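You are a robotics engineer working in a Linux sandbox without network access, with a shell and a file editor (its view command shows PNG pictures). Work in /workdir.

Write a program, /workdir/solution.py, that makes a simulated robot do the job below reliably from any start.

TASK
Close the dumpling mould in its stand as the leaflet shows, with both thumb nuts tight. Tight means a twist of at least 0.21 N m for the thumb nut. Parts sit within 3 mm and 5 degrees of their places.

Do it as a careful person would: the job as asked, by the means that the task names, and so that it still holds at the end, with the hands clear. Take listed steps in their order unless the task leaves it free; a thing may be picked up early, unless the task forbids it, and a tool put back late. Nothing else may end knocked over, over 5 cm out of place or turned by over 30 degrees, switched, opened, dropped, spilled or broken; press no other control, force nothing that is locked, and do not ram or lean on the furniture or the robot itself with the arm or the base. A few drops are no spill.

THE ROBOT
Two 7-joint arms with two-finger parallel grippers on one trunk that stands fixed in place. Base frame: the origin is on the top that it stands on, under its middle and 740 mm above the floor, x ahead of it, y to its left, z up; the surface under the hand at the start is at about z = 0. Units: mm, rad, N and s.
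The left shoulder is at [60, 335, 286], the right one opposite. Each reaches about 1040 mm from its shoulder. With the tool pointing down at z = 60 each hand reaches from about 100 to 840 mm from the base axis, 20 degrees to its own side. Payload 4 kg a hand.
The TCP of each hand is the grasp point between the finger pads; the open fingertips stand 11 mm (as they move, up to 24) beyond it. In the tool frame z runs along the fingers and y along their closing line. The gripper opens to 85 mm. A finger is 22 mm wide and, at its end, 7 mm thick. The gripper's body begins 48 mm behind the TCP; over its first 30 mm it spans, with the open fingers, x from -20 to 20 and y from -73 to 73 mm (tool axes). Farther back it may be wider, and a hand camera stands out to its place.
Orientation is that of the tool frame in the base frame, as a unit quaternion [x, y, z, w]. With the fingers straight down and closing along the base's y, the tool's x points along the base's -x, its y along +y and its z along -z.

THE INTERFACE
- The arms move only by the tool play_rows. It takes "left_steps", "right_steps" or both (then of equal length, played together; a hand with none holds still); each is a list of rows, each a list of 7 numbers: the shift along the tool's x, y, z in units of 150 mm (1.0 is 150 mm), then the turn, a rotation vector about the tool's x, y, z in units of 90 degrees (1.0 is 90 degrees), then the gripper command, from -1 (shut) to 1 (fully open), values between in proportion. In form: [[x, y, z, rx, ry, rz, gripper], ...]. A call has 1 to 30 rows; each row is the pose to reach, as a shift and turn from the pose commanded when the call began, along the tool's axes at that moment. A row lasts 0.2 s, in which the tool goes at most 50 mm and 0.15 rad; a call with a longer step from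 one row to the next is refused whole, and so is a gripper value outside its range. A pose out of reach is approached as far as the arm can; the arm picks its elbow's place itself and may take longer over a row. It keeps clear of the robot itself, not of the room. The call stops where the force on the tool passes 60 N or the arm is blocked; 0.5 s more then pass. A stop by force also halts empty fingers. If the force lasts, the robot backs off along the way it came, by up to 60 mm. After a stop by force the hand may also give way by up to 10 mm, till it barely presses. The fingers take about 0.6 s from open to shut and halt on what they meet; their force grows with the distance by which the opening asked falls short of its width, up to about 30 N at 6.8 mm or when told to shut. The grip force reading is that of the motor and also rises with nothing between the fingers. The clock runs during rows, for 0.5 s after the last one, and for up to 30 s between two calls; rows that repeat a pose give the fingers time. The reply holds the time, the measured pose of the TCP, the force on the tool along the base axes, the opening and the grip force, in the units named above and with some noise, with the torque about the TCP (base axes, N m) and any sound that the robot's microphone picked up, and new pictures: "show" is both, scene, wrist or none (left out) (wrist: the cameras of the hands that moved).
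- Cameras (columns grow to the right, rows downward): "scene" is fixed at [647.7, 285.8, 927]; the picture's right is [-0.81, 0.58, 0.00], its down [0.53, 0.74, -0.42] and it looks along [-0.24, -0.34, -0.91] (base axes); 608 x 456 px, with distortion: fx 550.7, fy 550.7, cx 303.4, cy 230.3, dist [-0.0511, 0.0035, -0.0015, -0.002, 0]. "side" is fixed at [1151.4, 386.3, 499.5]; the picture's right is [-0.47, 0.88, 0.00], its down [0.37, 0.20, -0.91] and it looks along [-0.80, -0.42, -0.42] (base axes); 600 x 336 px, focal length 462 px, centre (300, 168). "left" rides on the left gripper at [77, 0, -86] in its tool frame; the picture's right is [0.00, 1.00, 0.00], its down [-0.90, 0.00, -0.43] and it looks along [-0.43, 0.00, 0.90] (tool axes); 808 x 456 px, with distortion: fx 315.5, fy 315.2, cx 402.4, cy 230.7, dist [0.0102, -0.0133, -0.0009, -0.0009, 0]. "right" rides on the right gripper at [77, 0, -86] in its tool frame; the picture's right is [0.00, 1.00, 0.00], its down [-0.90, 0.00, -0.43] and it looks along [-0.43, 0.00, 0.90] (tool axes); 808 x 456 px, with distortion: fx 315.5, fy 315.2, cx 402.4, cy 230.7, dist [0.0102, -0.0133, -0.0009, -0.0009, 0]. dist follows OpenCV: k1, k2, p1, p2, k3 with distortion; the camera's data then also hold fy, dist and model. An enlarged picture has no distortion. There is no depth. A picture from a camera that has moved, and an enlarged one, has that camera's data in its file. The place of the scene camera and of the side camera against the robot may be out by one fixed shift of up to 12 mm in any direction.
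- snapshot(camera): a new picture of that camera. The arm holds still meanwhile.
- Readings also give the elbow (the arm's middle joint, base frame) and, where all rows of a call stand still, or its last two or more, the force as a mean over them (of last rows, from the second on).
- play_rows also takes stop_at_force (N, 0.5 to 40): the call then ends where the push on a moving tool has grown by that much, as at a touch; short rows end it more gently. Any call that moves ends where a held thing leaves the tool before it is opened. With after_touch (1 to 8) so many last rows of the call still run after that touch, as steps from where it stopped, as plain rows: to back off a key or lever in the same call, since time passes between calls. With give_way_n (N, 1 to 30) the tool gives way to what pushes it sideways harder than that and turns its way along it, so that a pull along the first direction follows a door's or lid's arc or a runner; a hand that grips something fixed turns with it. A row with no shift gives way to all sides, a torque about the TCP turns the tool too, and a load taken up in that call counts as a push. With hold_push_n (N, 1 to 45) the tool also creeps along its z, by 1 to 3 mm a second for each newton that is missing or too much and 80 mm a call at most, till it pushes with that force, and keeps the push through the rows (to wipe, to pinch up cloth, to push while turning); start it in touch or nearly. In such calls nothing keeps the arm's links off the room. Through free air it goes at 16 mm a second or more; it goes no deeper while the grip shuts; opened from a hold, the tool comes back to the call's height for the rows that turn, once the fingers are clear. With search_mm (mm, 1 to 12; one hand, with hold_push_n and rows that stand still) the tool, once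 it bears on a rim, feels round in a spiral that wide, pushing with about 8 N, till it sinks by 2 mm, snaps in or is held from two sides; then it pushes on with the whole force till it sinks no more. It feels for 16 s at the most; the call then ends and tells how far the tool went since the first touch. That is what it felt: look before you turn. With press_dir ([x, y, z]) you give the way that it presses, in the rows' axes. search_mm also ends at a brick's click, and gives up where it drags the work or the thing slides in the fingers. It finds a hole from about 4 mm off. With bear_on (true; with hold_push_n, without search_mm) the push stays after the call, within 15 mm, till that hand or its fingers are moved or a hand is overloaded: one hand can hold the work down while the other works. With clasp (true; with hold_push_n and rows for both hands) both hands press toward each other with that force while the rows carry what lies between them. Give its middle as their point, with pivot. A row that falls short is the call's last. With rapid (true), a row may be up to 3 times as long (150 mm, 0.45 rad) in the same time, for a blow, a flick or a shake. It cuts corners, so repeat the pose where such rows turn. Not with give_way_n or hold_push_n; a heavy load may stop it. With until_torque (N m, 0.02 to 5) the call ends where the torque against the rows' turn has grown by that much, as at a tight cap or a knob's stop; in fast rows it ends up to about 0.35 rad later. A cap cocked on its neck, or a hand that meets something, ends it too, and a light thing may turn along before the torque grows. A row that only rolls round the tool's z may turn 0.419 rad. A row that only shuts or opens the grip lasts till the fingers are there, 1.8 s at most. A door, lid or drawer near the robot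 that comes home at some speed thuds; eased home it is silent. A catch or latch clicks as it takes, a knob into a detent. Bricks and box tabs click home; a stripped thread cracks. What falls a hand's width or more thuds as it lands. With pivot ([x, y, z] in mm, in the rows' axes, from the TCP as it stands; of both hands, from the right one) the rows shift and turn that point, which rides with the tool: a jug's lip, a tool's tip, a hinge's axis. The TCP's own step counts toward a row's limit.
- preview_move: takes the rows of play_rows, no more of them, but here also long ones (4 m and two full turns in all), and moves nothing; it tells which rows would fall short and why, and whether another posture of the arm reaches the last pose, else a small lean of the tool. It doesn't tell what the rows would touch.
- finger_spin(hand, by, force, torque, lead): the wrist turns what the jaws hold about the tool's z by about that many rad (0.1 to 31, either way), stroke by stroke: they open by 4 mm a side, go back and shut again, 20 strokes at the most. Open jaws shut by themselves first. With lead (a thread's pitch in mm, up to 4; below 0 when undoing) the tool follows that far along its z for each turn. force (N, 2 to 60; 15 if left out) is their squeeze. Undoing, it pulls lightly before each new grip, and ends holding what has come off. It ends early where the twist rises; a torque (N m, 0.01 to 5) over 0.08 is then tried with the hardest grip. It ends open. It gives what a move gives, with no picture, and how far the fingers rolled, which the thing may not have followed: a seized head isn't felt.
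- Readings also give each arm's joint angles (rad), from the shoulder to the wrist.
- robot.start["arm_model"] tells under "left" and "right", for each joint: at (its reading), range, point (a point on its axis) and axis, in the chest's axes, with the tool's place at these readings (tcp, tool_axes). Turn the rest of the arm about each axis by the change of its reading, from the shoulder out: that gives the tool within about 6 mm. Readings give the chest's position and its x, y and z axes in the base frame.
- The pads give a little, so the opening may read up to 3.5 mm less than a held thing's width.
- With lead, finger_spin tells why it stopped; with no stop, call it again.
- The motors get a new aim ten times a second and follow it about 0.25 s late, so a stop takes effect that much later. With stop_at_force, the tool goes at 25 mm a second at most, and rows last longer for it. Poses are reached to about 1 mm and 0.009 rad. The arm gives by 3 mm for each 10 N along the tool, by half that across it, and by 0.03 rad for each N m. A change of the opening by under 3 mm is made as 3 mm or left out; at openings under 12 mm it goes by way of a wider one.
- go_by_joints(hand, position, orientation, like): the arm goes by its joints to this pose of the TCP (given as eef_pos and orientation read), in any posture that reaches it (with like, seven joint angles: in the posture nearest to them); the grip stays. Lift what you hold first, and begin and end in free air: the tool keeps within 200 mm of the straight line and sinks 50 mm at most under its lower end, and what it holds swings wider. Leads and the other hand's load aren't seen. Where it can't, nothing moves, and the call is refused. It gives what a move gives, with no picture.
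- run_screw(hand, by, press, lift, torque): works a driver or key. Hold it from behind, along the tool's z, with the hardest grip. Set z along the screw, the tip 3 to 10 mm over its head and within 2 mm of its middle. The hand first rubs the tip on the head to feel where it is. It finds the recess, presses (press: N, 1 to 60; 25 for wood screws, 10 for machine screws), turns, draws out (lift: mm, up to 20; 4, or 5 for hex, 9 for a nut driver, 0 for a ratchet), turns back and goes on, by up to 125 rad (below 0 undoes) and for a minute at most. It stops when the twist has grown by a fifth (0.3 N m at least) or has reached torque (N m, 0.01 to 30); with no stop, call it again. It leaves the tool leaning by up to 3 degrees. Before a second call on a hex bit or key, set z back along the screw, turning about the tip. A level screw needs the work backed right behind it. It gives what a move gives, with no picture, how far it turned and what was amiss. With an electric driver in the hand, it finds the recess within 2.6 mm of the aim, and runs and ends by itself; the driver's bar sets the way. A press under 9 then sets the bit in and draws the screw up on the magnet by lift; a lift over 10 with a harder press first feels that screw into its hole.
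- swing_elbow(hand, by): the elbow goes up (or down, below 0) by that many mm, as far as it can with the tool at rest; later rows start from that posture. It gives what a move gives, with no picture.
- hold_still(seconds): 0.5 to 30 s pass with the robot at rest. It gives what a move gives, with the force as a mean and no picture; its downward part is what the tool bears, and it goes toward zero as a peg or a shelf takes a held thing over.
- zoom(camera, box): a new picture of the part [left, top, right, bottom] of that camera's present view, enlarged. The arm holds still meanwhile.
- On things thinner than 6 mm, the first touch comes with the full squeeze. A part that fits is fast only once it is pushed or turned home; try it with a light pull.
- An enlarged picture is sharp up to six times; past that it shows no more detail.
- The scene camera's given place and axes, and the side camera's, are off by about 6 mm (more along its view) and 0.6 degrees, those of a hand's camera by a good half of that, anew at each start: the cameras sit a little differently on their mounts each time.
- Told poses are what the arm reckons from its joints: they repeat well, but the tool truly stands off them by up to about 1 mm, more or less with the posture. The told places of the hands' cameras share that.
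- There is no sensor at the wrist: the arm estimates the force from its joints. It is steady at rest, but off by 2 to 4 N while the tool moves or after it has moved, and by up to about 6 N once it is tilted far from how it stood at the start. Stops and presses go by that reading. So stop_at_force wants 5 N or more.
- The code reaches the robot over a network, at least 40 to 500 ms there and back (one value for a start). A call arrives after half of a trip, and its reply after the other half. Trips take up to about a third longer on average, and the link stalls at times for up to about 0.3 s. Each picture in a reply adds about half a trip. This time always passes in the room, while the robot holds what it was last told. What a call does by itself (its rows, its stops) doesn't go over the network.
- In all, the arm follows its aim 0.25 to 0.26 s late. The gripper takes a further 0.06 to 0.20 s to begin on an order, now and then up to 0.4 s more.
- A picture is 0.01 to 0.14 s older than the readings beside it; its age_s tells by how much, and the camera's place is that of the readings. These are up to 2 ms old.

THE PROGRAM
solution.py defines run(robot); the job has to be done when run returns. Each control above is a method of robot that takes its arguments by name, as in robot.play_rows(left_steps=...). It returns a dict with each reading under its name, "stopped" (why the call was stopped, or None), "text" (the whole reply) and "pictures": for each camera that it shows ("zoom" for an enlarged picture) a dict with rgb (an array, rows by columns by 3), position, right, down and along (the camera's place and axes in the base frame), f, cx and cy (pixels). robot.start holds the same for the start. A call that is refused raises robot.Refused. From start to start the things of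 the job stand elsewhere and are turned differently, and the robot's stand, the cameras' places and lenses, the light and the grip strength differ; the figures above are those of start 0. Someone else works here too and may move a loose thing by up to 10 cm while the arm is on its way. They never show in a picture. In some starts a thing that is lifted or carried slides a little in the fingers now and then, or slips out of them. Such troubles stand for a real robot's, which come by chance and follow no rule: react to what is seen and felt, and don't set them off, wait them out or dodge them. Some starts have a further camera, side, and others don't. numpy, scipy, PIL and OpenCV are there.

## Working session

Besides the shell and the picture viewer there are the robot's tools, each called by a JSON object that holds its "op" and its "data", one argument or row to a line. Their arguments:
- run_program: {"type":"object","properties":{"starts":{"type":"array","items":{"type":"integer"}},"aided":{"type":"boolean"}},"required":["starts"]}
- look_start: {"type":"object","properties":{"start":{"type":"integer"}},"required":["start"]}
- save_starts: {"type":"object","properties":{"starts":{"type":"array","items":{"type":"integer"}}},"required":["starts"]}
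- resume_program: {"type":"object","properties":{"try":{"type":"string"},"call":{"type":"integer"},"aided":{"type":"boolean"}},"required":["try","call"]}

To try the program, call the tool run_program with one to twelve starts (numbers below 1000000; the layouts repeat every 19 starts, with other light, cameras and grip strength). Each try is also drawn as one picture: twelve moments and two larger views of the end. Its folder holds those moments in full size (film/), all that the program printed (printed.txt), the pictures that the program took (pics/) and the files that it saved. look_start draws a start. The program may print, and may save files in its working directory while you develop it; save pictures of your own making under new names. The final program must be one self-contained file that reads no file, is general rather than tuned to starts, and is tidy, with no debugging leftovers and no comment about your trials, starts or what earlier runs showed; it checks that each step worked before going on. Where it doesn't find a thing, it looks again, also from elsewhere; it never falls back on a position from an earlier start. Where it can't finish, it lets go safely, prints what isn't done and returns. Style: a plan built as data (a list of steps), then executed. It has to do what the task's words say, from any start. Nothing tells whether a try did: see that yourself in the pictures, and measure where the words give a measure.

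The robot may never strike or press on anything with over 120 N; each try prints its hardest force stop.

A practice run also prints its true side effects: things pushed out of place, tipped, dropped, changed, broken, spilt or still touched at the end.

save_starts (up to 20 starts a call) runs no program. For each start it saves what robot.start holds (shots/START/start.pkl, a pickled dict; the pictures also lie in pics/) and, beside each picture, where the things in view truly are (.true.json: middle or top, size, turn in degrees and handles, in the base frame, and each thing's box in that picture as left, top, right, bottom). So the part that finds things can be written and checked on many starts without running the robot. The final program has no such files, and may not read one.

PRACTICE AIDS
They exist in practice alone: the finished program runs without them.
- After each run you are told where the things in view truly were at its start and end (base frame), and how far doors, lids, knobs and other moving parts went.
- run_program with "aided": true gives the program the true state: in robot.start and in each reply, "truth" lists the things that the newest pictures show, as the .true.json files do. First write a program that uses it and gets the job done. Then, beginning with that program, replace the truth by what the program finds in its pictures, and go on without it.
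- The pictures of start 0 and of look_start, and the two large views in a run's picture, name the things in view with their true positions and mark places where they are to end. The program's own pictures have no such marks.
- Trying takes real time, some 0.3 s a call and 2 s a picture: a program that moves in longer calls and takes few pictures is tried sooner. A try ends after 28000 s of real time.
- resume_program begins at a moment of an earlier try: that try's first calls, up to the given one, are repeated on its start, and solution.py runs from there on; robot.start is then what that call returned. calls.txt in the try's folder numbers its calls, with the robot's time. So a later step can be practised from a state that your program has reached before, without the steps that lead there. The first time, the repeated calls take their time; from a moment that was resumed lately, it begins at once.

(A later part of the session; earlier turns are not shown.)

```bash
cd /workdir/dev; cat src/5_*.py
```

```text
# ---------------------------------------------------------------- the work cell

# seat: (x, z, yaw) in the stand's frame; path: the (x, z) stations that lead there.
Part = namedtuple("Part", "name shape seat path")
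# tool: its pose in the part's frame; rest: how the part can be set down; seats: whether it can go in its seat.
Grasp = namedtuple("Grasp", "tool width margin cost rest seats")

WORK_AREA, WORK_RADIUS = (520, 40), 520
VANTAGES = [None, (380, 140), (380, -140), (620, 0)]  # the scene camera, then places for a hand to look from
PITCH, STROKE, TIGHT = 1.25, 110 * DEG, 0.21
NUT_GRIP = 30
SAG = 0.8  # share of a twist that is left in the soft pads when the reading is taken
MOST_LEAN = 62 * DEG
ON_TABLE = np.array([6, 6, 0.3, 0.002, 0.002, 0.2])
UNCALIBRATED = ON_TABLE + (0, 0, 4, 0.006, 0.006, 0)
UNMOVED = np.array([0.7, 0.7, 0.3, 0.002, 0.002, 0.004])
NUDGES = [(0, 0), (0, 0), (0.7, 0), (0, 0.8), (0, -0.8), (-0.7, 0), (1.2, 0.6), (1.2, -0.6),
          (0, 1.5), (0, -1.5), (-1.2, 0.6), (-1.2, -0.6)]


def seat_of(part):
    x, z, yaw = part.seat
    return pose(x, 0, z, yaw)


def turns_of(shape, hold):
    """The turns about its own axis with which a held part may go into its seat."""
    if shape is NUT:
        return [pose(yaw=side + STROKE / 2 - heading(inv(hold))) for side in (0, math.pi)]
    return [np.eye(4), HALF_TURN] if shape is PLATE else [np.eye(4)]


def resting(shape, pinch, tool):
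    """The most upright way (quarter turns, pose) in which a part held so can be set down, or None."""
    for quarters in (0,) if shape is PLATE else (0, 1, -1, 2):
        rest = pinch.frame @ turn(y=quarters * 90 * DEG) @ inv(pinch.frame)
        rest[:3, 3] = 0
        points = apply(rest, shape.points)
        rest[:3, 3] = -points[:, 0].mean(), -points[:, 1].mean(), -points[:, 2].min()
        if tilt_of(rest @ tool @ DOWN) < MOST_LEAN and cloud(rest @ tool, pinch.width)[:, 2].min() > 1:
            return abs(quarters), rest
    return None


@lru_cache(maxsize=None)
def grasps(shape):
    """The ways to hold a part, the best first; leaning ones serve to reach far or to stand it up."""
    found = []
    for pinch, lean, side, short in itertools.product(shape.pinches, range(-168, 181, 12), (0, 4, -4, 7, -7), (0, 3)):
        tool = (pinch.frame @ DOWN @ turn(y=lean * DEG)
                @ pose(side, 0, pinch.reach - short - finger_tip(pinch.width)))
        way = resting(shape, pinch, tool)
        if way and (shape is not PLATE or room(tool, pinch.width, [Body(np.eye(4), [SLAB])]) > 1.5):
            cost = pinch.cost + abs(lean) / 20 + abs(side) / 4 + short / 3 + 6 * way[0]
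            seats = pinch.seats and lean == side == short == 0
            found += [Grasp(tool, pinch.width, margin, cost + (margin < 18), way[1], seats) for margin in (18, 9)]
    return sorted(found, key=lambda grasp: grasp.cost)


class Cell:
    """The two arms, and what is known about the things on the table."""

    def __init__(self, robot, parts):
        self.robot, self.parts = robot, parts
        self.arms = [Arm(robot, hand) for hand in ("left", "right")]
        self.active = None
        self.leaflet = self.stand = None
        self.vantages = itertools.cycle(VANTAGES)
        self.found, self.loose, self.seated, self.tight = [], [], [], []

    # ------------------------------------------------------------ what is where

    def contents(self, stand, but=None):
        return [body(part.shape, stand @ seat_of(part)) for part in self.seated if part is not but]

    def fixtures(self, but=None):
        """The leaflet, the stand and what is in it."""
        bodies = [body(LEAFLET, self.leaflet)]
        return bodies if self.stand is None else [*bodies, body(STAND, self.stand), *self.contents(self.stand, but)]

    def obstacles(self, but=None):
        return self.fixtures() + [body(shape, frame) for shape, frame in self.loose if frame is not but]

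    def alike(self, shape, but=None):
        """What shows or mirrors a part's colour without being the part that is sought."""
        marks = [Solid((x - 13, x + 13), (y - 8, y + 8), (FLOOR - 1, FLOOR))
                 for colour, (x, y) in MARKS.items() if colour == shape.colour]
        frames = [self.stand @ seat_of(part) @ pose(z=z) for part in self.seated if part.shape is shape for z in (0, 7)]
        frames += [frame for frame in self.places(shape) if frame is not but]
        return (grown([Body(self.stand, marks + POSTS), *(body(shape, frame) for frame in frames)], 1.5)
                + grown([body(LEAFLET, self.leaflet)], 10))

    def places(self, shape):
        return [frame for kind, frame in self.loose if kind is shape]

    def missing(self, shape):
        """How many things of this shape are neither seated nor held."""
        held = [arm.load for arm in self.arms if arm.load]
        return (sum(part.shape is shape for part in self.parts)
                - sum(thing.shape is shape for thing in self.seated + held))

    def forget(self, place):
        self.loose = [(shape, frame) for shape, frame in self.loose if frame is not place]

    def spot(self, shape, view):
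        """Rough places of upright parts, from a picture taken far off."""
        places = search(shape, [view], WORK_AREA, WORK_RADIUS, 3 if shape is NUT else 5, self.fixtures(),
                        self.missing(shape))
        return [frame for score, frame in places if score > (0.15 if shape.is_half else 0.4)]

    def detect(self, shape, view, around):
        """Exact places of upright parts on the table, from a hand's picture."""
        known, count, found = self.fixtures(), self.missing(shape), []
        for score, guess in search(shape, [view], around, 220, 2.5, known, count + 1) if count else ():
            if score > 0.3:
                guesses = [guess, guess @ HALF_TURN] if shape.is_half else [guess]
                result = best_of(fit(shape, view, guess, ON_TABLE, known, reach=5) for guess in guesses)
                if result.quality > 0.6 and result.count > 30:
                    found.append(result.frame)
        return found[:count]

    def refresh(self, view, around):
        """Bring the loose parts that this picture shows up to date; returns them."""
        seen = []
        for shape in (PINK, BLUE, PLATE, NUT):
            for frame in self.detect(shape, view, around):
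                places = self.places(shape)
                stale = [old for old in places if not any(old is new for _, new in seen)]
                old = min(stale, key=lambda old: apart(old, frame), default=None)
                if old is not None and (len(places) >= self.missing(shape) or apart(old, frame) < 28):
                    self.forget(old)
                self.loose.append((shape, frame))
                seen.append(self.loose[-1])
        return seen

    # ------------------------------------------------------------ getting about

    def reach(self, arm, goals, but=None):
        """Take the arm to the first of these poses to which there is a clear way; False if there is none."""
        if self.active not in (None, arm):
            self.park(self.active)
        bodies = self.obstacles(but)
        all_known = all(len(self.places(part.shape)) >= self.missing(part.shape) for part in self.parts)
        for goal in goals:
            if room(goal, arm.gap if arm.load else arm.opening, bodies, arm.load) > 2 and arm.strain(goal) is not None:
                route = plan_route(arm, goal, bodies)
                if route:
                    self.active = arm
                    if arm.follow(lowered(arm, route, bodies) if arm.load and all_known else route) > 1.0:
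                        arm.glide(goal)
                    return True
        return False

    def travel(self, arm, goals, but=None):
        if not self.reach(arm, goals, but):
            raise Trouble(f"the {arm.hand} arm has no clear way to its goal")

    def park(self, arm):
        """Swing an arm out to its own side."""
        home = (300, math.copysign(520, arm.chain.shoulder[1]), 380)
        if norm(arm.tool[:3, 3] - home) > 20:
            (x0, y0, _), (x1, y1, _) = np.array([arm.tool[:3, 3], home]) - arm.chain.shoulder
            yaw = heading(arm.aim) + math.atan2(y1, x1) - math.atan2(y0, x0)
            self.travel(arm, [pose(*home, yaw + k * 45 * DEG) @ DOWN for k in (0, 1, -1, 2, -2)])
        if self.active is arm:
            self.active = None

    def viewpoints(self, arm, place, yaws, aside=0.0):
        """Tool poses from which the camera looks down on a place, or from aside of it."""
        out = place[:3, 3] - arm.chain.shoulder
        axis = np.array([out[1], -out[0], 0]) / norm(out[:2])
        for lean, yaw in itertools.product(np.array([0, 12, 24, 36]) * DEG, yaws):
            yield (pose(*place[:2, 3]) @ turn(*(lean * axis)) @ pose(z=CRUISE / math.cos(lean), yaw=yaw)
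                   @ DOWN @ pose(x=aside))

    def nearest_arm(self, *places):
        """The arm that reaches all the places best; the one at work if that will do."""
        def awkwardness(arm):
            spans = [norm(place[:2, 3] - arm.chain.shoulder[:2]) for place in places]
            return (sum(max(0, span - 680) + 5 * max(0, 275 - span) + 0.01 * span for span in spans)
                    + 10 * (arm is not self.active))
        return min(self.arms, key=awkwardness)

    def overview(self, vantage):
        """A picture of the table, from the scene camera or from a hand held high over a place."""
        if vantage is None:
            for arm in sorted(self.arms, key=lambda arm: arm is not self.active):
                self.park(arm)
            return View(self.robot.snapshot(camera="scene")["pictures"]["scene"])
        arm = self.nearest_arm(pose(*vantage))
        self.travel(arm, [pose(*vantage, 350, yaw) @ DOWN for yaw in nearest_first(arm, CLOCK)])
        return arm.look()

    # ------------------------------------------------------------ the leaflet and the stand

    def find_leaflet(self):
        """Find the leaflet before the arms go anywhere, since it stands in their way."""
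        for height in (0, 420):
            for arm in self.arms if height else ():
                arm.glide(raised(arm.aim, height))
            views = [View(self.robot.snapshot(camera="scene")["pictures"]["scene"])]
            views += [arm.look() for arm in self.arms]
            score, frame = search(LEAFLET, views, (480, 0), WORK_RADIUS, 12)[0]
            if score > 0.2:
                frame = search(LEAFLET, views, frame[:2, 3], 40, 4)[0][1]
                score, closer = search(LEAFLET, views[1:], frame[:2, 3], 8, 4)[0]
                return closer if score > 0.35 else frame
        raise Trouble("the leaflet can't be found")

    def look_over(self, _):
        """Find the leaflet, the stand and the rough places of the parts; each time from elsewhere."""
        if self.leaflet is None:
            self.leaflet = self.find_leaflet()
        self.stand, self.loose = None, []
        view = self.overview(next(self.vantages))
        score, stand = search(STAND, [view], WORK_AREA, WORK_RADIUS, 5, self.fixtures())[0]
        if score < 0.55:
            raise Trouble("the stand can't be found")
        self.stand = stand
        self.loose = [(shape, frame) for shape in (PINK, BLUE, PLATE, NUT) for frame in self.spot(shape, view)]
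        self.calibrate(self.nearest_arm(stand, *self.places(PINK)))
        self.found.append(STAND)

    def sight_stand(self, view, known=()):
        """Bring the stand's pose up to date from a hand's picture."""
        def attempt(guess, doubt, reach):
            return fit(STAND, view, guess, doubt, known + grown(self.contents(guess), 2), reach)

        known = [body(LEAFLET, self.leaflet), *grown(known, 2)]
        doubt = UNCALIBRATED if view.mount is None else ON_TABLE
        result = attempt(self.stand, UNMOVED, 2)
        if view.mount is None or result.quality < 0.7:
            guess = search(STAND, [view], self.stand[:2, 3], 160, 2.5, known)[0][1]
            guesses = [self.stand, guess, guess @ HALF_TURN]
            results = [result, *(attempt(guess, doubt, 6) for guess in guesses)]
            results = [result for result in results if result.count > 30 and marks_agree(view, result.frame) > -0.5]
            if not results or best_of(results).quality < 0.55:
                raise Trouble("the stand is not where it was")
            result = max(results, key=lambda result: result.quality + 0.1 * math.cos(
                yaw_of(result.frame) - yaw_of(self.stand)))
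        self.stand = pose(*result.frame[:2, 3], 0, yaw_of(result.frame))
        return result

    def calibrate(self, arm):
        """Learn how the arm's camera sits, from three views of the stand."""
        arm.opening, sightings = 85, []
        way = -arm.chain.winding * math.copysign(1, arm.joints[6])
        yaw = heading(arm.aim)
        for _ in range(3):
            self.travel(arm, self.viewpoints(arm, self.stand, [yaw, yaw + 0.5, yaw - 0.5]))
            view = arm.look()
            sightings.append((view, self.sight_stand(view)))
            yaw = heading(arm.aim) + way * 80 * DEG
        mount, stand, misfit = calibrate(sightings)
        if misfit > 0.6 or not self.seated and sum(marks_agree(view, stand) for view, _ in sightings) < 1:
            raise Trouble("the views of the stand don't agree")
        arm.mount, self.stand = mount, stand

    # ------------------------------------------------------------ finding a loose part

    def guesses(self, shape):
        """Places to look for a part: where it was last known, then wherever an overview shows its colour."""
        if self.active and len(self.places(shape)) < self.missing(shape):
            yield pose(*self.active.tool[:2, 3])
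        yield from sorted(self.places(shape), key=lambda frame: apart(frame, self.stand))
        for vantage in VANTAGES:
            view = self.overview(vantage)
            yield from self.spot(shape, view)
            share, point = blot(shape, [view], WORK_AREA, 400, [15], self.alike(shape))
            if share > 0.15:
                yield pose(*point[:2])

    def inspect(self, arm, shape, guess):
        """Look down on a place; the exact pose of a part that stands upright on the table there, or None."""
        others, side = [frame for frame in self.places(shape) if apart(frame, guess) > 25], None
        for _ in range(4):
            yaws = yaw_of(guess) + CLOCK[::6] if shape.is_half else heading(arm.aim) + CLOCK
            if not self.reach(arm, self.viewpoints(arm, guess, nearest_first(arm, yaws) if side is None else [side])):
                break
            view = arm.look()
            seen = [frame for kind, frame in self.refresh(view, guess[:2, 3])
                    if kind is shape and all(apart(frame, other) > 20 for other in others)]
            if not seen:
                break
            frame = min(seen, key=lambda frame: apart(frame, guess))
            near, guess = apart(frame, guess) < 45, frame
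< truncated lines 287-320 >
...xact pose of a loose part of this shape."""
        for guess in self.guesses(shape):
            arm = self.nearest_arm(guess, self.stand)
            if arm.mount is None:
                self.calibrate(arm)
            arm.opening = max(arm.opening, 50)
            for look in (self.inspect, self.study):
                frame = look(arm, shape, guess)
                if frame is not None:
                    return frame
        raise Trouble(f"the {shape.name} can't be found")

    # ------------------------------------------------------------ taking up and setting down

    def pick_cost(self, arm, frame, grasp):
        """What speaks against taking the part this way; None if it can't be done."""
        tool, bodies = frame @ grasp.tool, self.obstacles(frame)
        if tilt_of(tool @ DOWN) > MOST_LEAN or room(tool, grasp.width, [TABLE, *bodies]) < 1:
            return None
        way = [pose(z=up) @ tool @ pose(z=-back) for back, up in ((0, 0), (19, 0), (38, 0), (38, 25), (38, 50))]
        gap = min(room(station, grasp.width + grasp.margin, bodies) for station in way)
        strain = arm.strain(tool) if gap > 2.5 else None
        return None if strain is None else grasp.cost + strain + max(0, 12 - gap) / 5 + 1.5 * (arm is not self.active)

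    def seat_choice(self, arm, part, hold, width):
        """The best (cost, turn) for seating a part that is held like this; None if none."""
        choices, others, sweep = [], self.fixtures(but=part), STROKE / 2 * (part.shape is NUT)
        for spin in turns_of(part.shape, hold):
            tool = self.stand @ seat_of(part) @ spin @ inv(hold)
            gap = min(room(station, width + 9, others) for station in [tool, *rolls(tool, 2 * sweep)])
            strain = arm.strain(tool @ pose(yaw=sweep), sweep) if gap > 0.5 else None
            if strain is not None:
                choices.append((2 * strain + max(0, 9 - gap) / 5, spin))
        return min(choices, key=lambda choice: choice[0], default=None)

    def choose_grasp(self, part, frame):
        """The best (arm, grasp, direct); unless direct, the part has to be moved or stood up first."""
        best, choice = math.inf, None
        for grasp in grasps(part.shape):
            if grasp.cost >= best:
                break
            for arm in self.arms if grasp.seats or grasp.cost + 6 < best else ():
                cost = self.pick_cost(arm, frame, grasp)
                if cost is None or cost >= best:
                    continue
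                seat = grasp.seats and self.seat_choice(arm, part, inv(grasp.tool), grasp.width)
                cost += seat[0] if seat else 6
                if cost < best:
                    best, choice = cost, (arm, grasp, bool(seat))
        if choice is None:
            raise Trouble(f"there is no way to take hold of the {part.name}")
        return choice

    def check_unmoved(self, arm, shape, frame):
        """Make sure from close by that a part is still there; returns its pose."""
        view, known = arm.look(), self.obstacles(frame)
        if tilt_of(frame) < 1 * DEG:
            result = fit(shape, view, frame, ON_TABLE, known)
            if result.quality > 0.5 and apart(result.frame, frame) < 4:
                return result.frame
        middle = apply(frame, shape.solids[0].middle)
        if overlap(shape, frame, [Silhouette(view, shape, middle, known, self.alike(shape, frame))]) < 0.65:
            raise Trouble(f"the {shape.name} has moved")
        return frame

    def pick(self, arm, shape, frame, grasp):
        """Take a part up, making sure on the way that it is still there."""
        if arm.mount is None:
            self.calibrate(arm)
        arm.opening = grasp.width + grasp.margin
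        self.travel(arm, [frame @ grasp.tool @ pose(z=-38)], but=frame)
        frame[:] = self.check_unmoved(arm, shape, frame)
        arm.glide(frame @ grasp.tool @ pose(z=-38))
        if not arm.feel(frame @ grasp.tool, step=5):
            raise Trouble(f"the fingers met something beside the {shape.name}")
        self.check_unmoved(arm, shape, frame)
        arm.grip(0)
        if abs(arm.gap - grasp.width) > 3.5:
            raise Trouble(f"the fingers missed the {shape.name}")
        self.forget(frame)
        arm.load = Load(shape, inv(arm.tool) @ frame, grasp.width, grasp.rest)
        arm.follow(blend(arm.aim, pose(z=8) @ arm.aim @ pose(z=-19), 12))

    def sight_load(self, arm, view):
        """Bring up to date how the part lies in the fingers."""
        shape, hold = arm.load[:2]
        axes = np.abs(hold[:3, :3].T)
        doubt = np.r_[axes @ (4, 2, 4), axes @ (0.01, 0.1, 0.03)]
        slips = itertools.product((0, -12, 12), (0, 5, 10, -5), (0, -6, 6))
        results = []
        for pitch, z, x in sorted(slips, key=lambda slip: norm(np.divide(slip, (2, 1, 1)))):
            guess = arm.tool @ pose(x, 0, z + 12) @ turn(y=pitch * DEG) @ pose(z=-12) @ hold
            results.append(fit(shape, view, guess, doubt, self.fixtures()))
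            if results[-1].quality > 0.75:
                break
        result = best_of(results)
        if result.quality < 0.58:
            raise Trouble(f"it is unclear how the {shape.name} lies in the fingers")
        arm.load = arm.load._replace(hold=inv(arm.tool) @ result.frame)
        return body(shape, result.frame)

    def let_go(self, arm):
        arm.load = None
        arm.grip(min(85, arm.gap + 10))
        arm.follow(blend(arm.aim, arm.aim @ pose(z=-40), 20))

    def free_places(self, arm):
        """Poses on the open table for the held part, where both arms can work on it."""
        shape, hold, width, rest = arm.load
        now, bodies = arm.aim @ hold, self.obstacles()
        yaw = heading(arm.aim) - heading(rest @ inv(hold))
        places = [pose(x, y, 0, yaw + k * 45 * DEG) @ rest
                  for x in range(240, 570, 30) for y in range(-240, 250, 30) for k in range(8)]

        def cost(place):
            spans = [norm(place[:2, 3] - other.chain.shoulder[:2]) for other in self.arms]
            return (apart(place, now) + 60 * abs(wrap(heading(place @ inv(hold)) - heading(arm.aim)))
                    + 150 * place[0, 2] + sum(3 * max(0, span - 640) + 3 * max(0, 320 - span) for span in spans))

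        places.sort(key=cost)
        for margin, place in itertools.product((45, 20), places):
            if (clearance(apply(place, shape.points), bodies) > margin
                    and room(place @ inv(hold), width + 10, bodies) > 10):
                yield place

    def put_down(self, arm):
        """Set the held part down on a free place of the table."""
        self.travel(arm, (pose(z=30) @ place @ inv(arm.load.hold) for place in self.free_places(arm)))
        place = pose(z=-30) @ arm.aim @ arm.load.hold
        arm.feel(pose(z=-33) @ arm.aim, step=4)
        self.loose.append((arm.load.shape, place))
        self.let_go(arm)

    # ------------------------------------------------------------ assembling

    def in_seat(self, part, frame):
        """Whether a part with this pose is in its seat; a nut may stand anywhere on its stud."""
        offset = inv(self.stand @ seat_of(part)) @ frame
        askew = abs(math.sin(yaw_of(offset))) if part.shape is PLATE else abs(yaw_of(offset)) * part.shape.is_half
        return (norm(offset[:2, 3]) < 2.5 and -2.5 < offset[2, 3] < (11 if part.shape is NUT else 2.5)
                and max(askew, tilt_of(offset)) < 4 * DEG)

    def fetch(self, part):
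        """Get the part into a hand that can seat it; returns the arm, or None if it is in its seat already."""
        for _ in range(6):
            frame = self.find(part.shape)
            if self.in_seat(part, frame):
                self.forget(frame)
                return None
            arm, grasp, direct = self.choose_grasp(part, frame)
            self.pick(arm, part.shape, frame, grasp)
            if direct:
                return arm
            self.put_down(arm)
        raise Trouble(f"the {part.name} can't be brought upright within reach")

    def stations(self, arm, part, spin, nudge=(0, 0)):
        """The tool's poses along a part's way into its seat."""
        return [self.stand @ pose(x + nudge[0], nudge[1], z, part.seat[2]) @ spin @ inv(arm.load.hold)
                for x, z in part.path]

    def sight_both(self, arm):
        view = arm.look()
        self.sight_stand(view, [self.sight_load(arm, view)])

    def bring(self, arm, part):
        """Hover with the part over its seat; returns the turn with which it will go in."""
        for _ in range(3):
            choice = self.seat_choice(arm, part, arm.load.hold, arm.load.width)
            if choice is None:
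                raise Trouble(f"the {part.name} can't be seated as it is held")
            hover = pose(z=12) @ self.stations(arm, part, choice[1])[0]
            if apart(hover, arm.aim) > 12 or abs(wrap(heading(hover) - heading(arm.aim))) > 0.3:
                self.travel(arm, [hover])
            else:
                arm.glide(hover)
            self.sight_both(arm)
            if apart(self.stations(arm, part, choice[1])[0], hover) < 4:
                return choice[1]
        raise Trouble(f"the {part.name} won't stay over its seat")

    def insert(self, arm, part):
        """Lead the part along its path, and try a little aside where it is blocked."""
        spin, reached, last = self.bring(arm, part), 0, len(part.path) - 1
        for nudge in NUDGES:
            if not arm.feel(self.stations(arm, part, spin, nudge)[reached], step=4):
                raise Trouble(f"something is in the way of the {part.name}")
            self.sight_both(arm)
            stations = self.stations(arm, part, spin, nudge)
            arm.glide(stations[reached])
            while reached < last and arm.feel(stations[reached + 1]):
                reached += 1
            if reached == last:
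                self.sight_load(arm, arm.look())
                if (arm.tool @ arm.load.hold)[2, 3] < part.path[-1][1] + 3.2:
                    return
                reached -= 1
        raise Trouble(f"the {part.name} won't go into its seat")

    def confirm(self, arm, part):
        """Look down on a part that counts as seated; returns how far above its seat it stands."""
        view = arm.look()
        self.sight_stand(view)
        seat, others = self.stand @ seat_of(part), self.fixtures(but=part)
        result = best_of(fit(part.shape, view, seat @ pose(z=z), (1.2, 1.2, 3, 0.015, 0.015, 0.03), others, reach=3)
                         for z in ((0, 4, 8) if part.shape is NUT else (0,)))
        if result.quality < 0.5 or not self.in_seat(part, result.frame):
            self.seated.remove(part)
            raise Trouble(f"the {part.name} does not sit right")
        return result.frame[2, 3] - seat[2, 3]

    def place(self, part):
        """Put a part into its seat; a nut is set on its stud and given a first turn."""
        arm = self.fetch(part)
        if arm:
            self.insert(arm, part)
            if part.shape is NUT:
                arm.roll(STROKE)
            self.let_go(arm)
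        self.seated.append(part)
        if arm:
            arm.glide(raised(arm.aim))
            self.confirm(arm, part)

    # ------------------------------------------------------------ tightening

    def reach_nut(self, part):
        """Put open fingers round a nut on its stud; returns the arm, its pose at the seat, and the height."""
        hold = inv(pose(z=NUT_GRIP) @ DOWN)
        choices = [(choice[0] + (arm is not self.active), arm, choice[1]) for arm in self.arms
                   for choice in [self.seat_choice(arm, part, hold, NUT_WIDTH)] if choice]
        if not choices:
            raise Trouble(f"the {part.name} is out of reach")
        _, arm, spin = min(choices, key=lambda choice: choice[0])
        if arm.mount is None:
            self.calibrate(arm)
        arm.opening = NUT_WIDTH + 9
        self.travel(arm, [raised(self.stand @ seat_of(part) @ spin @ inv(hold))])
        height = self.confirm(arm, part)
        seat = self.stand @ seat_of(part) @ spin @ inv(hold)
        arm.glide(pose(z=height + 18) @ seat, 15)
        if not arm.feel(pose(z=height) @ seat, step=5):
            raise Trouble(f"the fingers met something beside the {part.name}")
        return arm, seat, height

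    def tighten(self, part):
        """Run a nut down stroke by stroke, then wring it with the pads slipping."""
        arm, seat, height = self.reach_nut(part)
        idle, loaded, halts, twist = [], [], 0, 0.0
        for _ in range(60):
            arm.regrip(pose(z=max(0.0, height)) @ seat, NUT_WIDTH)
            idle.append(arm.torque)
            if loaded or halts > 2 or (halts and height < 0.6) or height < -1.2:
                for _ in range(8):
                    arm.roll(8 * DEG)
                    loaded.append(arm.torque)
                twist = (np.mean(loaded) - np.mean(idle)) / SAG
                if twist < 0.5 * TIGHT:
                    loaded, halts, height = [], 0, max(height, -0.6)
                elif len(loaded) >= (16 if twist > 1.5 * TIGHT else 24 if twist > 1.1 * TIGHT else 40):
                    break
            else:
                halts = halts + 1 if arm.roll(STROKE, until_torque=0.28) else 0
                height -= PITCH * wrap(heading(seat) - heading(arm.tool)) / (2 * math.pi)
        self.let_go(arm)
        arm.glide(raised(arm.aim))
        if self.confirm(arm, part) > 1.5 or not loaded:
            raise Trouble(f"the {part.name} has not come down on the plate")
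        print(f"The {part.name} is {'tight' if twist >= TIGHT else 'down, but not shown tight,'} at {twist:.2f} N m.")
        self.tight.append(part)

    # ------------------------------------------------------------ after trouble, and at the end

    def recover(self, _):
        """Empty the hands safely and lift them; if a part had to be put back, check what it may have upset."""
        for arm in self.arms:
            if arm.load:
                arm.follow(blend(arm.aim, pose(z=min(60, max(0, CRUISE - arm.aim[2, 3]))) @ arm.aim, 15))
                self.put_down(arm)
                if self.seated and self.seated[-1].shape is not NUT:
                    self.travel(arm, self.viewpoints(arm, self.stand, nearest_first(arm, yaw_of(self.stand) + CLOCK[::6])))
                    self.confirm(arm, self.seated[-1])
            elif arm.tool[2, 3] < CRUISE - 5:
                arm.grip(max(arm.opening, min(85, arm.gap + 10)))
                arm.glide(raised(arm.aim), 20)

    def withdraw(self, _):
        """Take the hands clear; what is still held is let go where it rests."""
        for arm in sorted(self.arms, key=lambda arm: arm is not self.active):
            if arm.load:
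                arm.feel(pose(z=-arm.tool[2, 3]) @ arm.aim, step=4)
                self.let_go(arm)
            if self.leaflet is not None:
                self.park(arm)
```

```bash
cd /workdir/dev; cat src/6_*.py; cat build.sh devlog.py faults.py notight.py par.py ed.py
```

```text
# ---------------------------------------------------------------- the plan

PINK_HALF = Part("pink half", PINK, (-13.3, FLOOR, 0),
                 [(-11, RIM + 6), (-11, RIM - 5), (-11, FLOOR + 2), (-13.7, FLOOR + 2), (-13.7, FLOOR - 1)])
BLUE_HALF = Part("blue half", BLUE, (13, FLOOR, math.pi),
                 [(14.3, SHOULDER + 6), (14.3, SHOULDER - 7), (14.3, RIM + 6), (13, RIM + 3),
                  (13, RIM - 5), (13, FLOOR - 1)])
FUNNEL_PLATE = Part("funnel plate", PLATE, (0, SHOULDER, 0),
                    [(0, STUD_TOP + 5), (0, STUD_TOP - 6), (0, SHOULDER - 1)])
NUTS = [Part(f"thumb nut by the {colour} half", NUT, (x, SHOULDER + PLATE_THICKNESS, 0),
             [(x, STUD_TOP + 5), (x, STUD_TOP - 4.2)])
        for colour, x in (("pink", -STUD_X), ("blue", STUD_X))]

PARTS = [PINK_HALF, BLUE_HALF, FUNNEL_PLATE, *NUTS]

# A step is done while its thing is in the cell's list named by record; it waits for its needs to be in place.
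Step = namedtuple("Step", "task action thing record needs")

PLAN = [
    Step("find the stand", Cell.look_over, STAND, "found", []),
    Step("put the pink half in the stand", Cell.place, PINK_HALF, "seated", [STAND]),
    Step("slide the blue half down beside it", Cell.place, BLUE_HALF, "seated", [PINK_HALF]),
    Step("lay the funnel plate on", Cell.place, FUNNEL_PLATE, "seated", [PINK_HALF, BLUE_HALF]),
    Step("start the first thumb nut", Cell.place, NUTS[0], "seated", [FUNNEL_PLATE]),
    Step("start the second thumb nut", Cell.place, NUTS[1], "seated", [FUNNEL_PLATE]),
    Step("tighten the first thumb nut", Cell.tighten, NUTS[0], "tight", [NUTS[0]]),
    Step("tighten the second thumb nut", Cell.tighten, NUTS[1], "tight", [NUTS[1]]),
]
ATTEMPTS = 8


def run(robot):
    cell = Cell(robot, PARTS)
    attempts = {step.task: 0 for step in PLAN}

    def attempt(task, action, thing=None):
        try:
            action(cell, thing)
        except (Trouble, robot.Refused) as trouble:
            print(f"Could not {task}: {trouble}.")
            return False
        return True

    def undone():
        return [step for step in PLAN if step.thing not in getattr(cell, step.record)]

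    def is_ready(step):
        return attempts[step.task] < ATTEMPTS and all(need in cell.found + cell.seated for need in step.needs)

    while step := next(filter(is_ready, undone()), None):
        attempts[step.task] += 1
        if not attempt(step.task, step.action, step.thing):
            recovered = any(attempt("recover", Cell.recover) for _ in range(3))
            if not recovered:
                break
    attempt("take the hands clear", Cell.withdraw)
    for step in undone():
        print(f"Not done: {step.task}.")
#!/bin/bash
# build.sh [final | dev [extra files]]
cd /workdir/dev; mode=$1; shift
if [ "$mode" = final ]; then cat src/*.py > ../solution.py; else cat src/*.py "$@" devlog.py > ../solution.py; fi
python3 -m py_compile ../solution.py && wc -l ../solution.py; python3 -m pyflakes ../solution.py 2>/dev/null
# ---- development only
import pickle as _pk, time as _time
np.set_printoptions(suppress=True,precision=2,linewidth=200)
_LOG=[]
def _show(F): return np.r_[F[:3,3],yaw_of(F)/DEG,tilt_of(F)/DEG]
class _Spy:
    def __init__(s,r): s._r=r; s.start=r.start; s.Refused=r.Refused; s.state={k:v for k,v in r.start.items() if k not in('pictures','text','truth')}; s.n=0; s.t=0; s.old={}
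    def resume(s,run,upto):
        import glob
        folder=glob.glob(f'/workdir/runs/{run}*')[0]
        L=_pk.load(open(folder+'/log.pkl','rb'))
        s.start=_pk.load(open(folder+'/start.pkl','rb')) if glob.glob(folder+'/start.pkl') else _pk.load(open('/workdir/shots/'+folder.split('start')[-1]+'/start.pkl','rb'))
        s.old={d['n']:d for d in L if d['n']<=upto}
    def __getattr__(s,name):
        f=getattr(s._r,name)
        def g(**kw):
            if s.n+1 in s.old:
                d=s.old[s.n+1]; assert d['call']==name,(d['n'],d['call'],name)
                r=dict(d['state'],stopped=d['stopped'],text=d['text'] or '',truth=d['truth'],pictures={c:dict(p,rgb=cv2.imdecode(np.frombuffer(p['rgb'],np.uint8),1)) for c,p in d.get('pictures',{}).items()})
                if s.n+1==len(s.old): print('======== live from here')
            else: r=f(**kw)
            s.n+=1; s.t=r.get('t',s.t)
            if 'left_eef_pos' in r: s.state={k:v for k,v in r.items() if k not in('pictures','text','truth')}
            d={'call':name,'n':s.n,'kw':kw,'state':s.state,'stopped':r.get('stopped'),'truth':r.get('truth'),'text':r.get('text') if name!='play_rows' or r.get('stopped') or 'sound' in r.get('text','') else None}
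            if r.get('pictures'):
                d['tag']=s.n; d['pictures']={c:dict(p,rgb=cv2.imencode('.png',p['rgb'])[1].tobytes()) for c,p in r['pictures'].items()}
            _LOG.append(d)
            if r.get('stopped'): print(f'      [{s.n}] STOPPED',r['stopped'][:150])
            for k in r:
                if 'sound' in k or 'heard' in k: print(f'      [{s.n}] {k}',r[k])
            return r
        return g
_SPY=[None]
def _fmt(x):
    if isinstance(x,Arm): return x.hand
    if isinstance(x,(Shape,Part)): return x.name
    if isinstance(x,Fit): return f'Fit({_show(x.frame)} q{x.quality:.2f} n{x.count})'
    if isinstance(x,Grasp): return f'Grasp({_show(x.tool@DOWN)} w{x.width} m{x.margin} c{x.cost:.1f})'
    if isinstance(x,Body): return f'Body({_show(x.frame)})'
    if isinstance(x,np.ndarray): return str(_show(x if x[2,2]>0 else x@DOWN)) if x.shape==(4,4) else str(x)
    if isinstance(x,(list,tuple)): return '('+', '.join(_fmt(v) for v in x)+')'
    if isinstance(x,(float,np.floating)): return f'{x:.2f}'
    if isinstance(x,(int,str,bool,np.bool_)) or x is None: return str(x)
    return '_'
def _trace(cls,name,after=None):
    f=getattr(cls,name,None)
    if f is None: return
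    def g(self,*a,**k):
        s=_SPY[0]; args=', '.join(_fmt(x) for x in (a[:1] if name=='reach' else a))
        try: r=f(self,*a,**k)
        except Trouble as e:
            print(f'  [{s.n} t{s.t:.0f}] {name}({args}) !! {e}'); raise
        print(f'  [{s.n} t{s.t:.0f}] {name}({args}) -> {_fmt(r)}', after(self,*a) if after else '')
        return r
    setattr(cls,name,g)
def _arm(c,arm,*a): return f'at {_show(arm.tool@DOWN)} q7 {arm.joints[6]:.2f} gap {arm.gap}'
_trace(Cell,'find_leaflet')
_trace(Cell,'look_over',lambda c,_:_fmt(c.stand)+_fmt(c.loose))
_trace(Cell,'reach',_arm)
_trace(Cell,'calibrate',lambda c,arm:f'{arm.mount[:3]} {arm.mount[3:]/DEG} {_fmt(c.stand)}')
for _n in('sight_stand','refresh','inspect','choose_grasp','put_down','confirm','recover','place','insert','tighten','study','check_unmoved','overview','spot'): _trace(Cell,_n)
_trace(Cell,'pick',_arm)
_trace(Cell,'sight_load',lambda c,arm,v:f'hold {untwist(arm.load.hold@DOWN)[:3]} {untwist(DOWN@arm.load.hold)[3:]/DEG}')
_trace(Arm,'feel',lambda arm,t,*a:f'err {arm.tool[:3,3]-t[:3,3]} F {_SPY[0].state[arm.hand+"_force"]}')
for _n in('locate','blot','best_of'):
    def _w(f,_n=_n):
        def g(*a):
            t=_time.process_time(); r=f(*a)
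            print(f'    {_n} -> {_fmt(r)} ({_time.process_time()-t:.1f}s)')
            if _n=='locate':
                tr=[d['truth'] for d in _LOG if d.get('truth')]
                if tr: print('      truth',[(x['centre'],x['yaw'],x['tilt']) for x in tr[-1] if x['name'][:4]==a[0].name[:4]],'mine',apply(r[1],a[0].solids[0].middle),'up',r[1][:3,2])
            return r
        return g
    globals()[_n]=_w(globals()[_n])
for _n in ('look_over','place','tighten','recover'):
    PLAN[:]=[s._replace(action=getattr(Cell,_n)) if s.action.__name__==_n else s for s in PLAN]
_roll=Arm.roll
def _r(arm,angle,**k):
    h=heading(arm.tool); t=arm.torque; r=_roll(arm,angle,**k)
    if abs(angle)>.2: print(f'    roll {wrap(h-heading(arm.tool))/DEG:.0f} z {arm.tool[2,3]:.1f} T {t} {arm.torque} F {_SPY[0].state[arm.hand+"_force"]} q7 {arm.joints[6]:.2f}')
    else: print(f'    T {arm.torque}',end='')
    return r
Arm.roll=_r
_run=run
def run(robot):
    _SPY[0]=_Spy(robot); t0=_time.process_time()
    if 'RESUME' in globals(): _SPY[0].resume(*RESUME)
    _pk.dump(_SPY[0].start,open('start.pkl','wb'))
    import contextlib, io, sys
    out=open('trace.txt','w',buffering=1)
    try:
        with contextlib.redirect_stdout(out): _run(_SPY[0])
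    finally:
        out.close(); print(''.join(l for l in open('trace.txt') if not l.startswith(' ')),end='')
        print('cpu',round(_time.process_time()-t0),'calls',_SPY[0].n)
        _pk.dump(_LOG,open('log.pkl','wb'))

# ---- fault injection
import random as _rnd
_DROPS={}; _follow=Arm.follow; _lowered=lowered; _R=[None]
def lowered(arm,route,bodies):
    return route if _R[0].random()<HIGH else _lowered(arm,route,bodies)
def _f(arm,poses):
    if _R[0] is None: _R[0]=_rnd.Random(float(arm.robot.start['left_eef_pos'][0])+SEED)
    r=_R[0]
    if arm.load and len(poses)>5:
        name=arm.load.shape.name; n=_DROPS.get(name,0)
        if n<(2 if name=='thumb nut' else 1) and r.random()<CHANCE:
            _DROPS[name]=n+1; k=r.randrange(len(poses)//3,len(poses)); w=arm.load.width; arm.load=None
            P=(poses+poses[-1:]*3)[:k+3]
            arm.play(P,[0]*(k-1)+[w+25]*4); arm.grip(0) if arm.tool[2,3]>120 else None
            raise Trouble(f'INJECTED drop of the {name} at {_show(arm.tool@DOWN)}')
    return _follow(arm,poses)
Arm.follow=_f

PLAN[:]=PLAN[:6]
ATTEMPTS=5
HIGH,CHANCE,SEED=0.6,0.8,1
def sub(path, old, new, count=1):
    path='/workdir/dev/'+path
    s=open(path).read(); assert old in s, (path, old); open(path,'w').write(s.replace(old,new,count))
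def between(path, a, b, new):
    path='/workdir/dev/'+path
    s=open(path).read(); i=s.index(a); j=s.index(b,i); open(path,'w').write(s[:i]+new+s[j:])
G,S,V,A,C,P=('src/'+n+'.py' for n in('1_geometry','2_shapes','3_vision','4_arms','5_cell','6_plan'))
```

```bash
cd /workdir/dev; sed -n 280,325p src/5_cell.py
```

```text
            view = arm.look()
            seen = [frame for kind, frame in self.refresh(view, guess[:2, 3])
                    if kind is shape and all(apart(frame, other) > 20 for other in others)]
            if not seen:
                break
            frame = min(seen, key=lambda frame: apart(frame, guess))
            near, guess = apart(frame, guess) < 45, frame
            if shape.is_half:
                if apply(inv(frame), view.eye)[0] > 0:
                    frame[:] = frame @ HALF_TURN
                square = near and abs(wrap(yaw_of(frame) - heading(arm.aim))) < 35 * DEG
                side = yaw_of(frame) + math.pi if square else None
            if near and (not shape.is_half or shows_mouth(view, shape, frame)):
                return frame
        self.forget(guess)
        return None

    def study(self, arm, shape, guess):
        """Go round a place; the pose of a part that lies there in whatever way, or None."""
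        alike, known = self.alike(shape), self.obstacles()
        share, middle = blot(shape, [arm.look()], guess[:2, 3], 200, [20], alike)
        if share < 0.15:
            return None
        arm.opening, views = 70, []
        for yaw in heading(arm.aim) + CLOCK[::3]:
            if self.reach(arm, itertools.chain(*(self.viewpoints(arm, pose(*middle), yaw + CLOCK[[0, 1, -1]], aside)
                                                 for aside in (70, 20)))):
                views.append(arm.look())
        if len(views) < 2:
            return None
        middle = blot(shape, views, middle, 60, np.arange(2, 110, 4.0), alike)[1]
        score, frame = locate(shape, [Silhouette(view, shape, middle, known, alike) for view in views], [TABLE, *known])
        if score < 0.7:
            return None
        if tilt_of(frame) < 3 * DEG:
            frame = pose(*frame[:3, 3], yaw_of(frame))
        self.loose.append((shape, frame))
        return frame

    def find(self, shape):
        """The exact pose of a loose part of this shape."""
        for guess in self.guesses(shape):
            arm = self.nearest_arm(guess, self.stand)
            if arm.mount is None:
                self.calibrate(arm)
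            arm.opening = max(arm.opening, 50)
```

```bash
cd /workdir/runs; ls; wc -l 021*/trace.txt; grep -n "INJECTED" -A45 021_start1/trace.txt | cut -c1-230 | head -90
```

```text
002_start0
003_start0
004_start16
005_start16
006_start16
007_start16
008_start16
009_start16
010_start16
011_start16
012_start16
013_start16
014_start16
015_start0
015_start1
015_start2
015_start3
016_start16
017_start0
017_start1
017_start10
017_start11
017_start2
017_start3
017_start4
017_start5
017_start6
017_start7
017_start8
017_start9
018_start16
019_start10
019_start11
019_start12
019_start13
019_start14
019_start15
019_start4
019_start5
019_start6
019_start7
019_start8
019_start9
021_start0
021_start1
021_start17
021_start2
   487 021_start0/trace.txt
   177 021_start1/trace.txt
   107 021_start17/trace.txt
   317 021_start2/trace.txt
  1088 total
37:  [24 t36] reach(right) !! INJECTED drop of the pink half at [ 277.5    96.5   144.2  -114.75    0.26]
38:  [24 t36] insert(right, pink half) !! INJECTED drop of the pink half at [ 277.5    96.5   144.2  -114.75    0.26]
39:  [24 t36] place(pink half) !! INJECTED drop of the pink half at [ 277.5    96.5   144.2  -114.75    0.26]
40:Could not put the pink half in the stand: INJECTED drop of the pink half at [ 277.5    96.5   144.2  -114.75    0.26].
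41-  [24 t36] recover(None) -> None 
42-  [26 t39] reach(right) -> True at [ 277.7    96.6   144.2  -179.89    0.11] q7 -1.20 gap 49.7
43-    best_of -> Fit([ 250.71  192.24   -0.   -108.84    0.01] q0.88 n133) (0.1s)
44-    best_of -> Fit([382.94 201.68  -0.   129.42   0.  ] q0.57 n42) (0.1s)
45-    best_of -> Fit([302.2   21.78  -0.01  71.36   0.  ] q0.49 n54) (0.0s)
46-    best_of -> Fit([193.4  158.51   0.     0.     0.  ] q0.00 n0) (0.0s)
47-    best_of -> Fit([135.  236.5   0.    0.    0. ] q0.00 n0) (0.0s)
48-    best_of -> Fit([135.  -53.5   0.    0.    0. ] q0.00 n0) (0.0s)
49-  [27 t39] refresh(_, [277.5  96.5]) -> ((pink half, [ 250.71  192.24   -0.   -108.84    0.01])) 
50-  [28 t43] reach(right) -> True at [ 250.8   192.    144.4  -108.8     0.32] q7 -0.26 gap 49.7
51-    best_of -> Fit([ 251.16  193.03   -0.   -110.71    0.01] q0.87 n113) (0.1s)
52-    best_of -> Fit([384.44 194.97  -0.04 -72.74   0.  ] q1.00 n130) (0.1s)
53-    best_of -> Fit([ 40.22 312.65  -0.   176.16   0.  ] q0.22 n34) (0.0s)
54-    best_of -> Fit([112.13 314.9    0.   145.12   0.  ] q0.07 n15) (0.0s)
55-    best_of -> Fit([457.08  67.07  -0.    -0.     0.  ] q0.50 n40) (0.0s)
56-    best_of -> Fit([445.45  79.46   0.     0.     0.  ] q0.39 n31) (0.0s)
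57-    best_of -> Fit([163.21 129.74   0.     0.     0.  ] q0.00 n0) (0.0s)
58-  [29 t43] refresh(_, [250.71 192.24]) -> ((pink half, [ 251.16  193.03   -0.   -110.71    0.01]), (blue half, [384.44 194.97  -0.04 -72.74   0.  ])) 
59-  [29 t43] inspect(right, pink half, [277.5  96.5   0.    0.    0. ]) -> [ 251.16  193.03   -0.   -110.71    0.01] 
60-  [29 t43] choose_grasp(pink half, [ 251.16  193.03   -0.   -110.71    0.01]) -> (right, Grasp([ 0.   0.  40.2  0.   0. ] w52 m18 c0.0), True) 
61-  [30 t46] reach(right) -> True at [ 251.3   193.     78.1  -110.78    0.  ] q7 -0.31 gap 70.8
62-  [31 t46] check_unmoved(right, pink half, [ 251.16  193.03   -0.   -110.71    0.01]) -> [ 251.38  192.55    0.02 -110.55    0.01] 
63-  [33 t49] feel([ 251.39  192.55   40.22 -110.55    0.01]) -> True err [-0.09  0.25  0.08] F [1.3, -1.1, 2.2]
64-  [34 t49] check_unmoved(right, pink half, [ 251.38  192.55    0.02 -110.55    0.01]) -> [ 251.29  192.9     0.   -110.64    0.02] 
65-  [36 t52] pick(right, pink half, [ 251.16  193.03   -0.   -110.71    0.01], Grasp([ 0.   0.  40.2  0.   0. ] w52 m18 c0.0)) -> None at [ 252.    192.2    67.5  -110.78    0.  ] q7 -0.32 gap 52.0
66-  [37 t56] reach(right) -> True at [ 282.     62.4    83.6  -108.64    0.16] q7 -0.20 gap 52.0
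67-    best_of -> Fit([ 281.9    62.36   42.93 -108.45    0.18] q0.76 n99) (0.0s)
68-  [38 t56] sight_load(right, _) -> Body([ 281.9    62.36   42.93 -108.45    0.18]) hold [-0.05  0.03 40.67] [-0.01  0.08  0.2 ]
69-  [38 t56] sight_stand(_, (Body([ 281.9    62.36   42.93 -108.45    0.18]))) -> Fit([ 278.03   51.57   -0.05 -108.43    0.01] q0.72 n141) 
70-  [39 t58] feel([ 281.51   62.12   71.87 -108.63    0.08]) -> True err [ 0.59  0.18 -0.47] F [-1.2, -1.4, 0.1]
71-    best_of -> Fit([ 282.     62.57   30.64 -108.39    0.16] q0.78 n95) (0.0s)
72-  [40 t58] sight_load(right, _) -> Body([ 282.     62.57   30.64 -108.39    0.16]) hold [ 0.24 -0.07 40.76] [0.03 0.12 0.25]
73-    best_of -> Fit([ 278.13   51.84   -0.06 -108.36    0.01] q0.64 n112) (0.0s)
74-  [40 t58] sight_stand(_, (Body([ 282.     62.57   30.64 -108.39    0.16]))) -> Fit([ 278.13   51.84   -0.06 -108.36    0.01] q0.64 n112) 
75-  [42 t61] feel([ 281.63   62.09   60.96 -108.61    0.12]) -> True err [ 0.37 -0.39 -0.16] F [-1.4, -2.7, -0.2]
76-  [43 t62] feel([ 281.63   62.09   56.76 -108.61    0.12]) -> True err [ 0.17 -0.19  0.24] F [0.1, -1.6, 0.5]
77-  [44 t64] feel([ 282.48   64.66   56.76 -108.61    0.12]) -> True err [ 0.42  0.14 -0.06] F [-0.9, -0.7, -0.4]
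78-  [45 t65] feel([ 282.48   64.66   53.76 -108.61    0.12]) -> True err [0.32 0.14 0.94] F [-0.2, -0.2, 1.6]
79-    best_of -> Fit([ 283.     65.36   12.31 -107.69    0.66] q0.87 n76) (0.0s)
80-  [46 t65] sight_load(right, _) -> Body([ 283.     65.36   12.31 -107.69    0.66]) hold [ 0.6   0.01 42.39] [-0.05  0.66  0.95]
81-  [46 t65] insert(right, pink half) -> None 
82-  [50 t68] sight_stand(_) -> Fit([ 278.16   51.94   -0.11 -108.4     0.01] q0.75 n204) 
83-    best_of -> Fit([ 282.93   65.34   16.18 -108.29    0.36] q1.00 n92) (0.1s)
84-  [50 t68] confirm(right, pink half) -> 2.18 
85-  [50 t68] place(pink half) -> None 
--
99:  [62 t91] reach(right) !! INJECTED drop of the blue half at [ 310.8    89.6   144.7  -156.35    0.11]
100:  [62 t91] insert(right, blue half) !! INJECTED drop of the blue half at [ 310.8    89.6   144.7  -156.35    0.11]
101:  [62 t91] place(blue half) !! INJECTED drop of the blue half at [ 310.8    89.6   144.7  -156.35    0.11]
102:Could not slide the blue half down beside it: INJECTED drop of the blue half at [ 310.8    89.6   144.7  -156.35    0.11].
103-  [62 t91] recover(None) -> None 
104-  [63 t92] reach(right) -> True at [ 311.2    89.    145.   -179.89    0.26] q7 -1.20 gap 50.4
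105-    best_of -> Fit([345.93 159.    -0.06 -11.92   0.01] q0.87 n132) (0.1s)
106-    best_of -> Fit([303.97  20.58  -0.01  73.08   0.  ] q0.27 n30) (0.0s)
107-    best_of -> Fit([220.8 152.1   0.    0.    0. ] q0.00 n0) (0.0s)
108-    best_of -> Fit([165.8 -65.4   0.    0.    0. ] q0.00 n0) (0.0s)
109-    best_of -> Fit([165.8 229.6   0.    0.    0. ] q0.00 n0) (0.0s)
110-  [64 t92] refresh(_, [310.8  89.6]) -> ((blue half, [345.93 159.    -0.06 -11.92   0.01])) 
111-  [65 t94] reach(right) -> True at [346.   159.2  144.9  168.07   0.11] q7 -1.38 gap 50.4
112-    best_of -> Fit([346.01 158.61   0.05 168.13   0.01] q0.92 n120) (0.1s)
113-    best_of -> Fit([335.56 379.98   0.01  82.21   0.  ] q0.20 n40) (0.0s)
114-    best_of -> Fit([301.81  18.84   0.    71.41   0.  ] q0.49 n52) (0.0s)
115-    best_of -> Fit([456.51  66.45   0.     0.     0.  ] q0.00 n0) (0.0s)
116-    best_of -> Fit([273.43 239.     0.     0.     0.  ] q0.00 n0) (0.0s)
117-    best_of -> Fit([235.93 326.5    0.     0.     0.  ] q0.00 n0) (0.0s)
118-  [66 t94] refresh(_, [345.93 159.  ]) -> ((blue half, [346.01 158.61   0.05 168.13   0.01])) 
119-  [68 t101] reach(right) -> True at [346.1  158.8  144.9  -12.05   0.26] q7 1.38 gap 50.4
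120-    best_of -> Fit([346.07 158.82   0.1  168.58   0.02] q1.00 n152) (0.1s)
121-    best_of -> Fit([334.79 378.39   0.01  81.68   0.  ] q0.18 n34) (0.0s)
122-    best_of -> Fit([315.38  54.54  -0.    71.56   0.  ] q0.62 n48) (0.0s)
123-    best_of -> Fit([443.51 206.11   0.     0.     0.  ] q0.00 n0) (0.0s)
124-    best_of -> Fit([416.01  78.61   0.     0.     0.  ] q0.00 n0) (0.0s)
125-    best_of -> Fit([535.67 377.46  -0.     0.     0.  ] q0.28 n22) (0.0s)
126-  [69 t101] refresh(_, [346.01 158.61]) -> ((blue half, [346.07 158.82   0.1  168.58   0.02]), (funnel plate, [315.38  54.54  -0.    71.56   0.  ])) 
127-  [71 t108] reach(right) -> True at [346.2  158.6  145.2  168.64   0.11] q7 -1.36 gap 50.4
128-    best_of -> Fit([345.71 158.77   0.07 -12.16   0.01] q0.92 n140) (0.1s)
129-    best_of -> Fit([335.44 380.19   0.01  82.41   0.  ] q0.20 n40) (0.0s)
130-    best_of -> Fit([303.08  18.48  -0.    69.66   0.  ] q0.28 n30) (0.0s)
131-    best_of -> Fit([456.47  66.74   0.     0.     0.  ] q0.00 n0) (0.0s)
132-    best_of -> Fit([271.07 238.82   0.     0.     0.  ] q0.00 n0) (0.0s)
133-    best_of -> Fit([233.57 326.32   0.     0.     0.  ] q0.00 n0) (0.0s)
134-  [72 t108] refresh(_, [346.07 158.82]) -> ((blue half, [345.71 158.77   0.07 -12.16   0.01])) 
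135-  [72 t108] inspect(right, blue half, [310.8  89.6   0.    0.    0. ]) -> None 
136-    blot -> (0.90, [338.8 157.6  20. ]) (0.0s)
137-  [74 t109] reach(right) -> True at [407.4  143.3  144.8  168.75   0.23] q7 -1.25 gap 70.4
138-  [76 t113] reach(right) -> True at [ 352.3   226.4   144.6  -101.45    0.41] q7 0.03 gap 70.4
```

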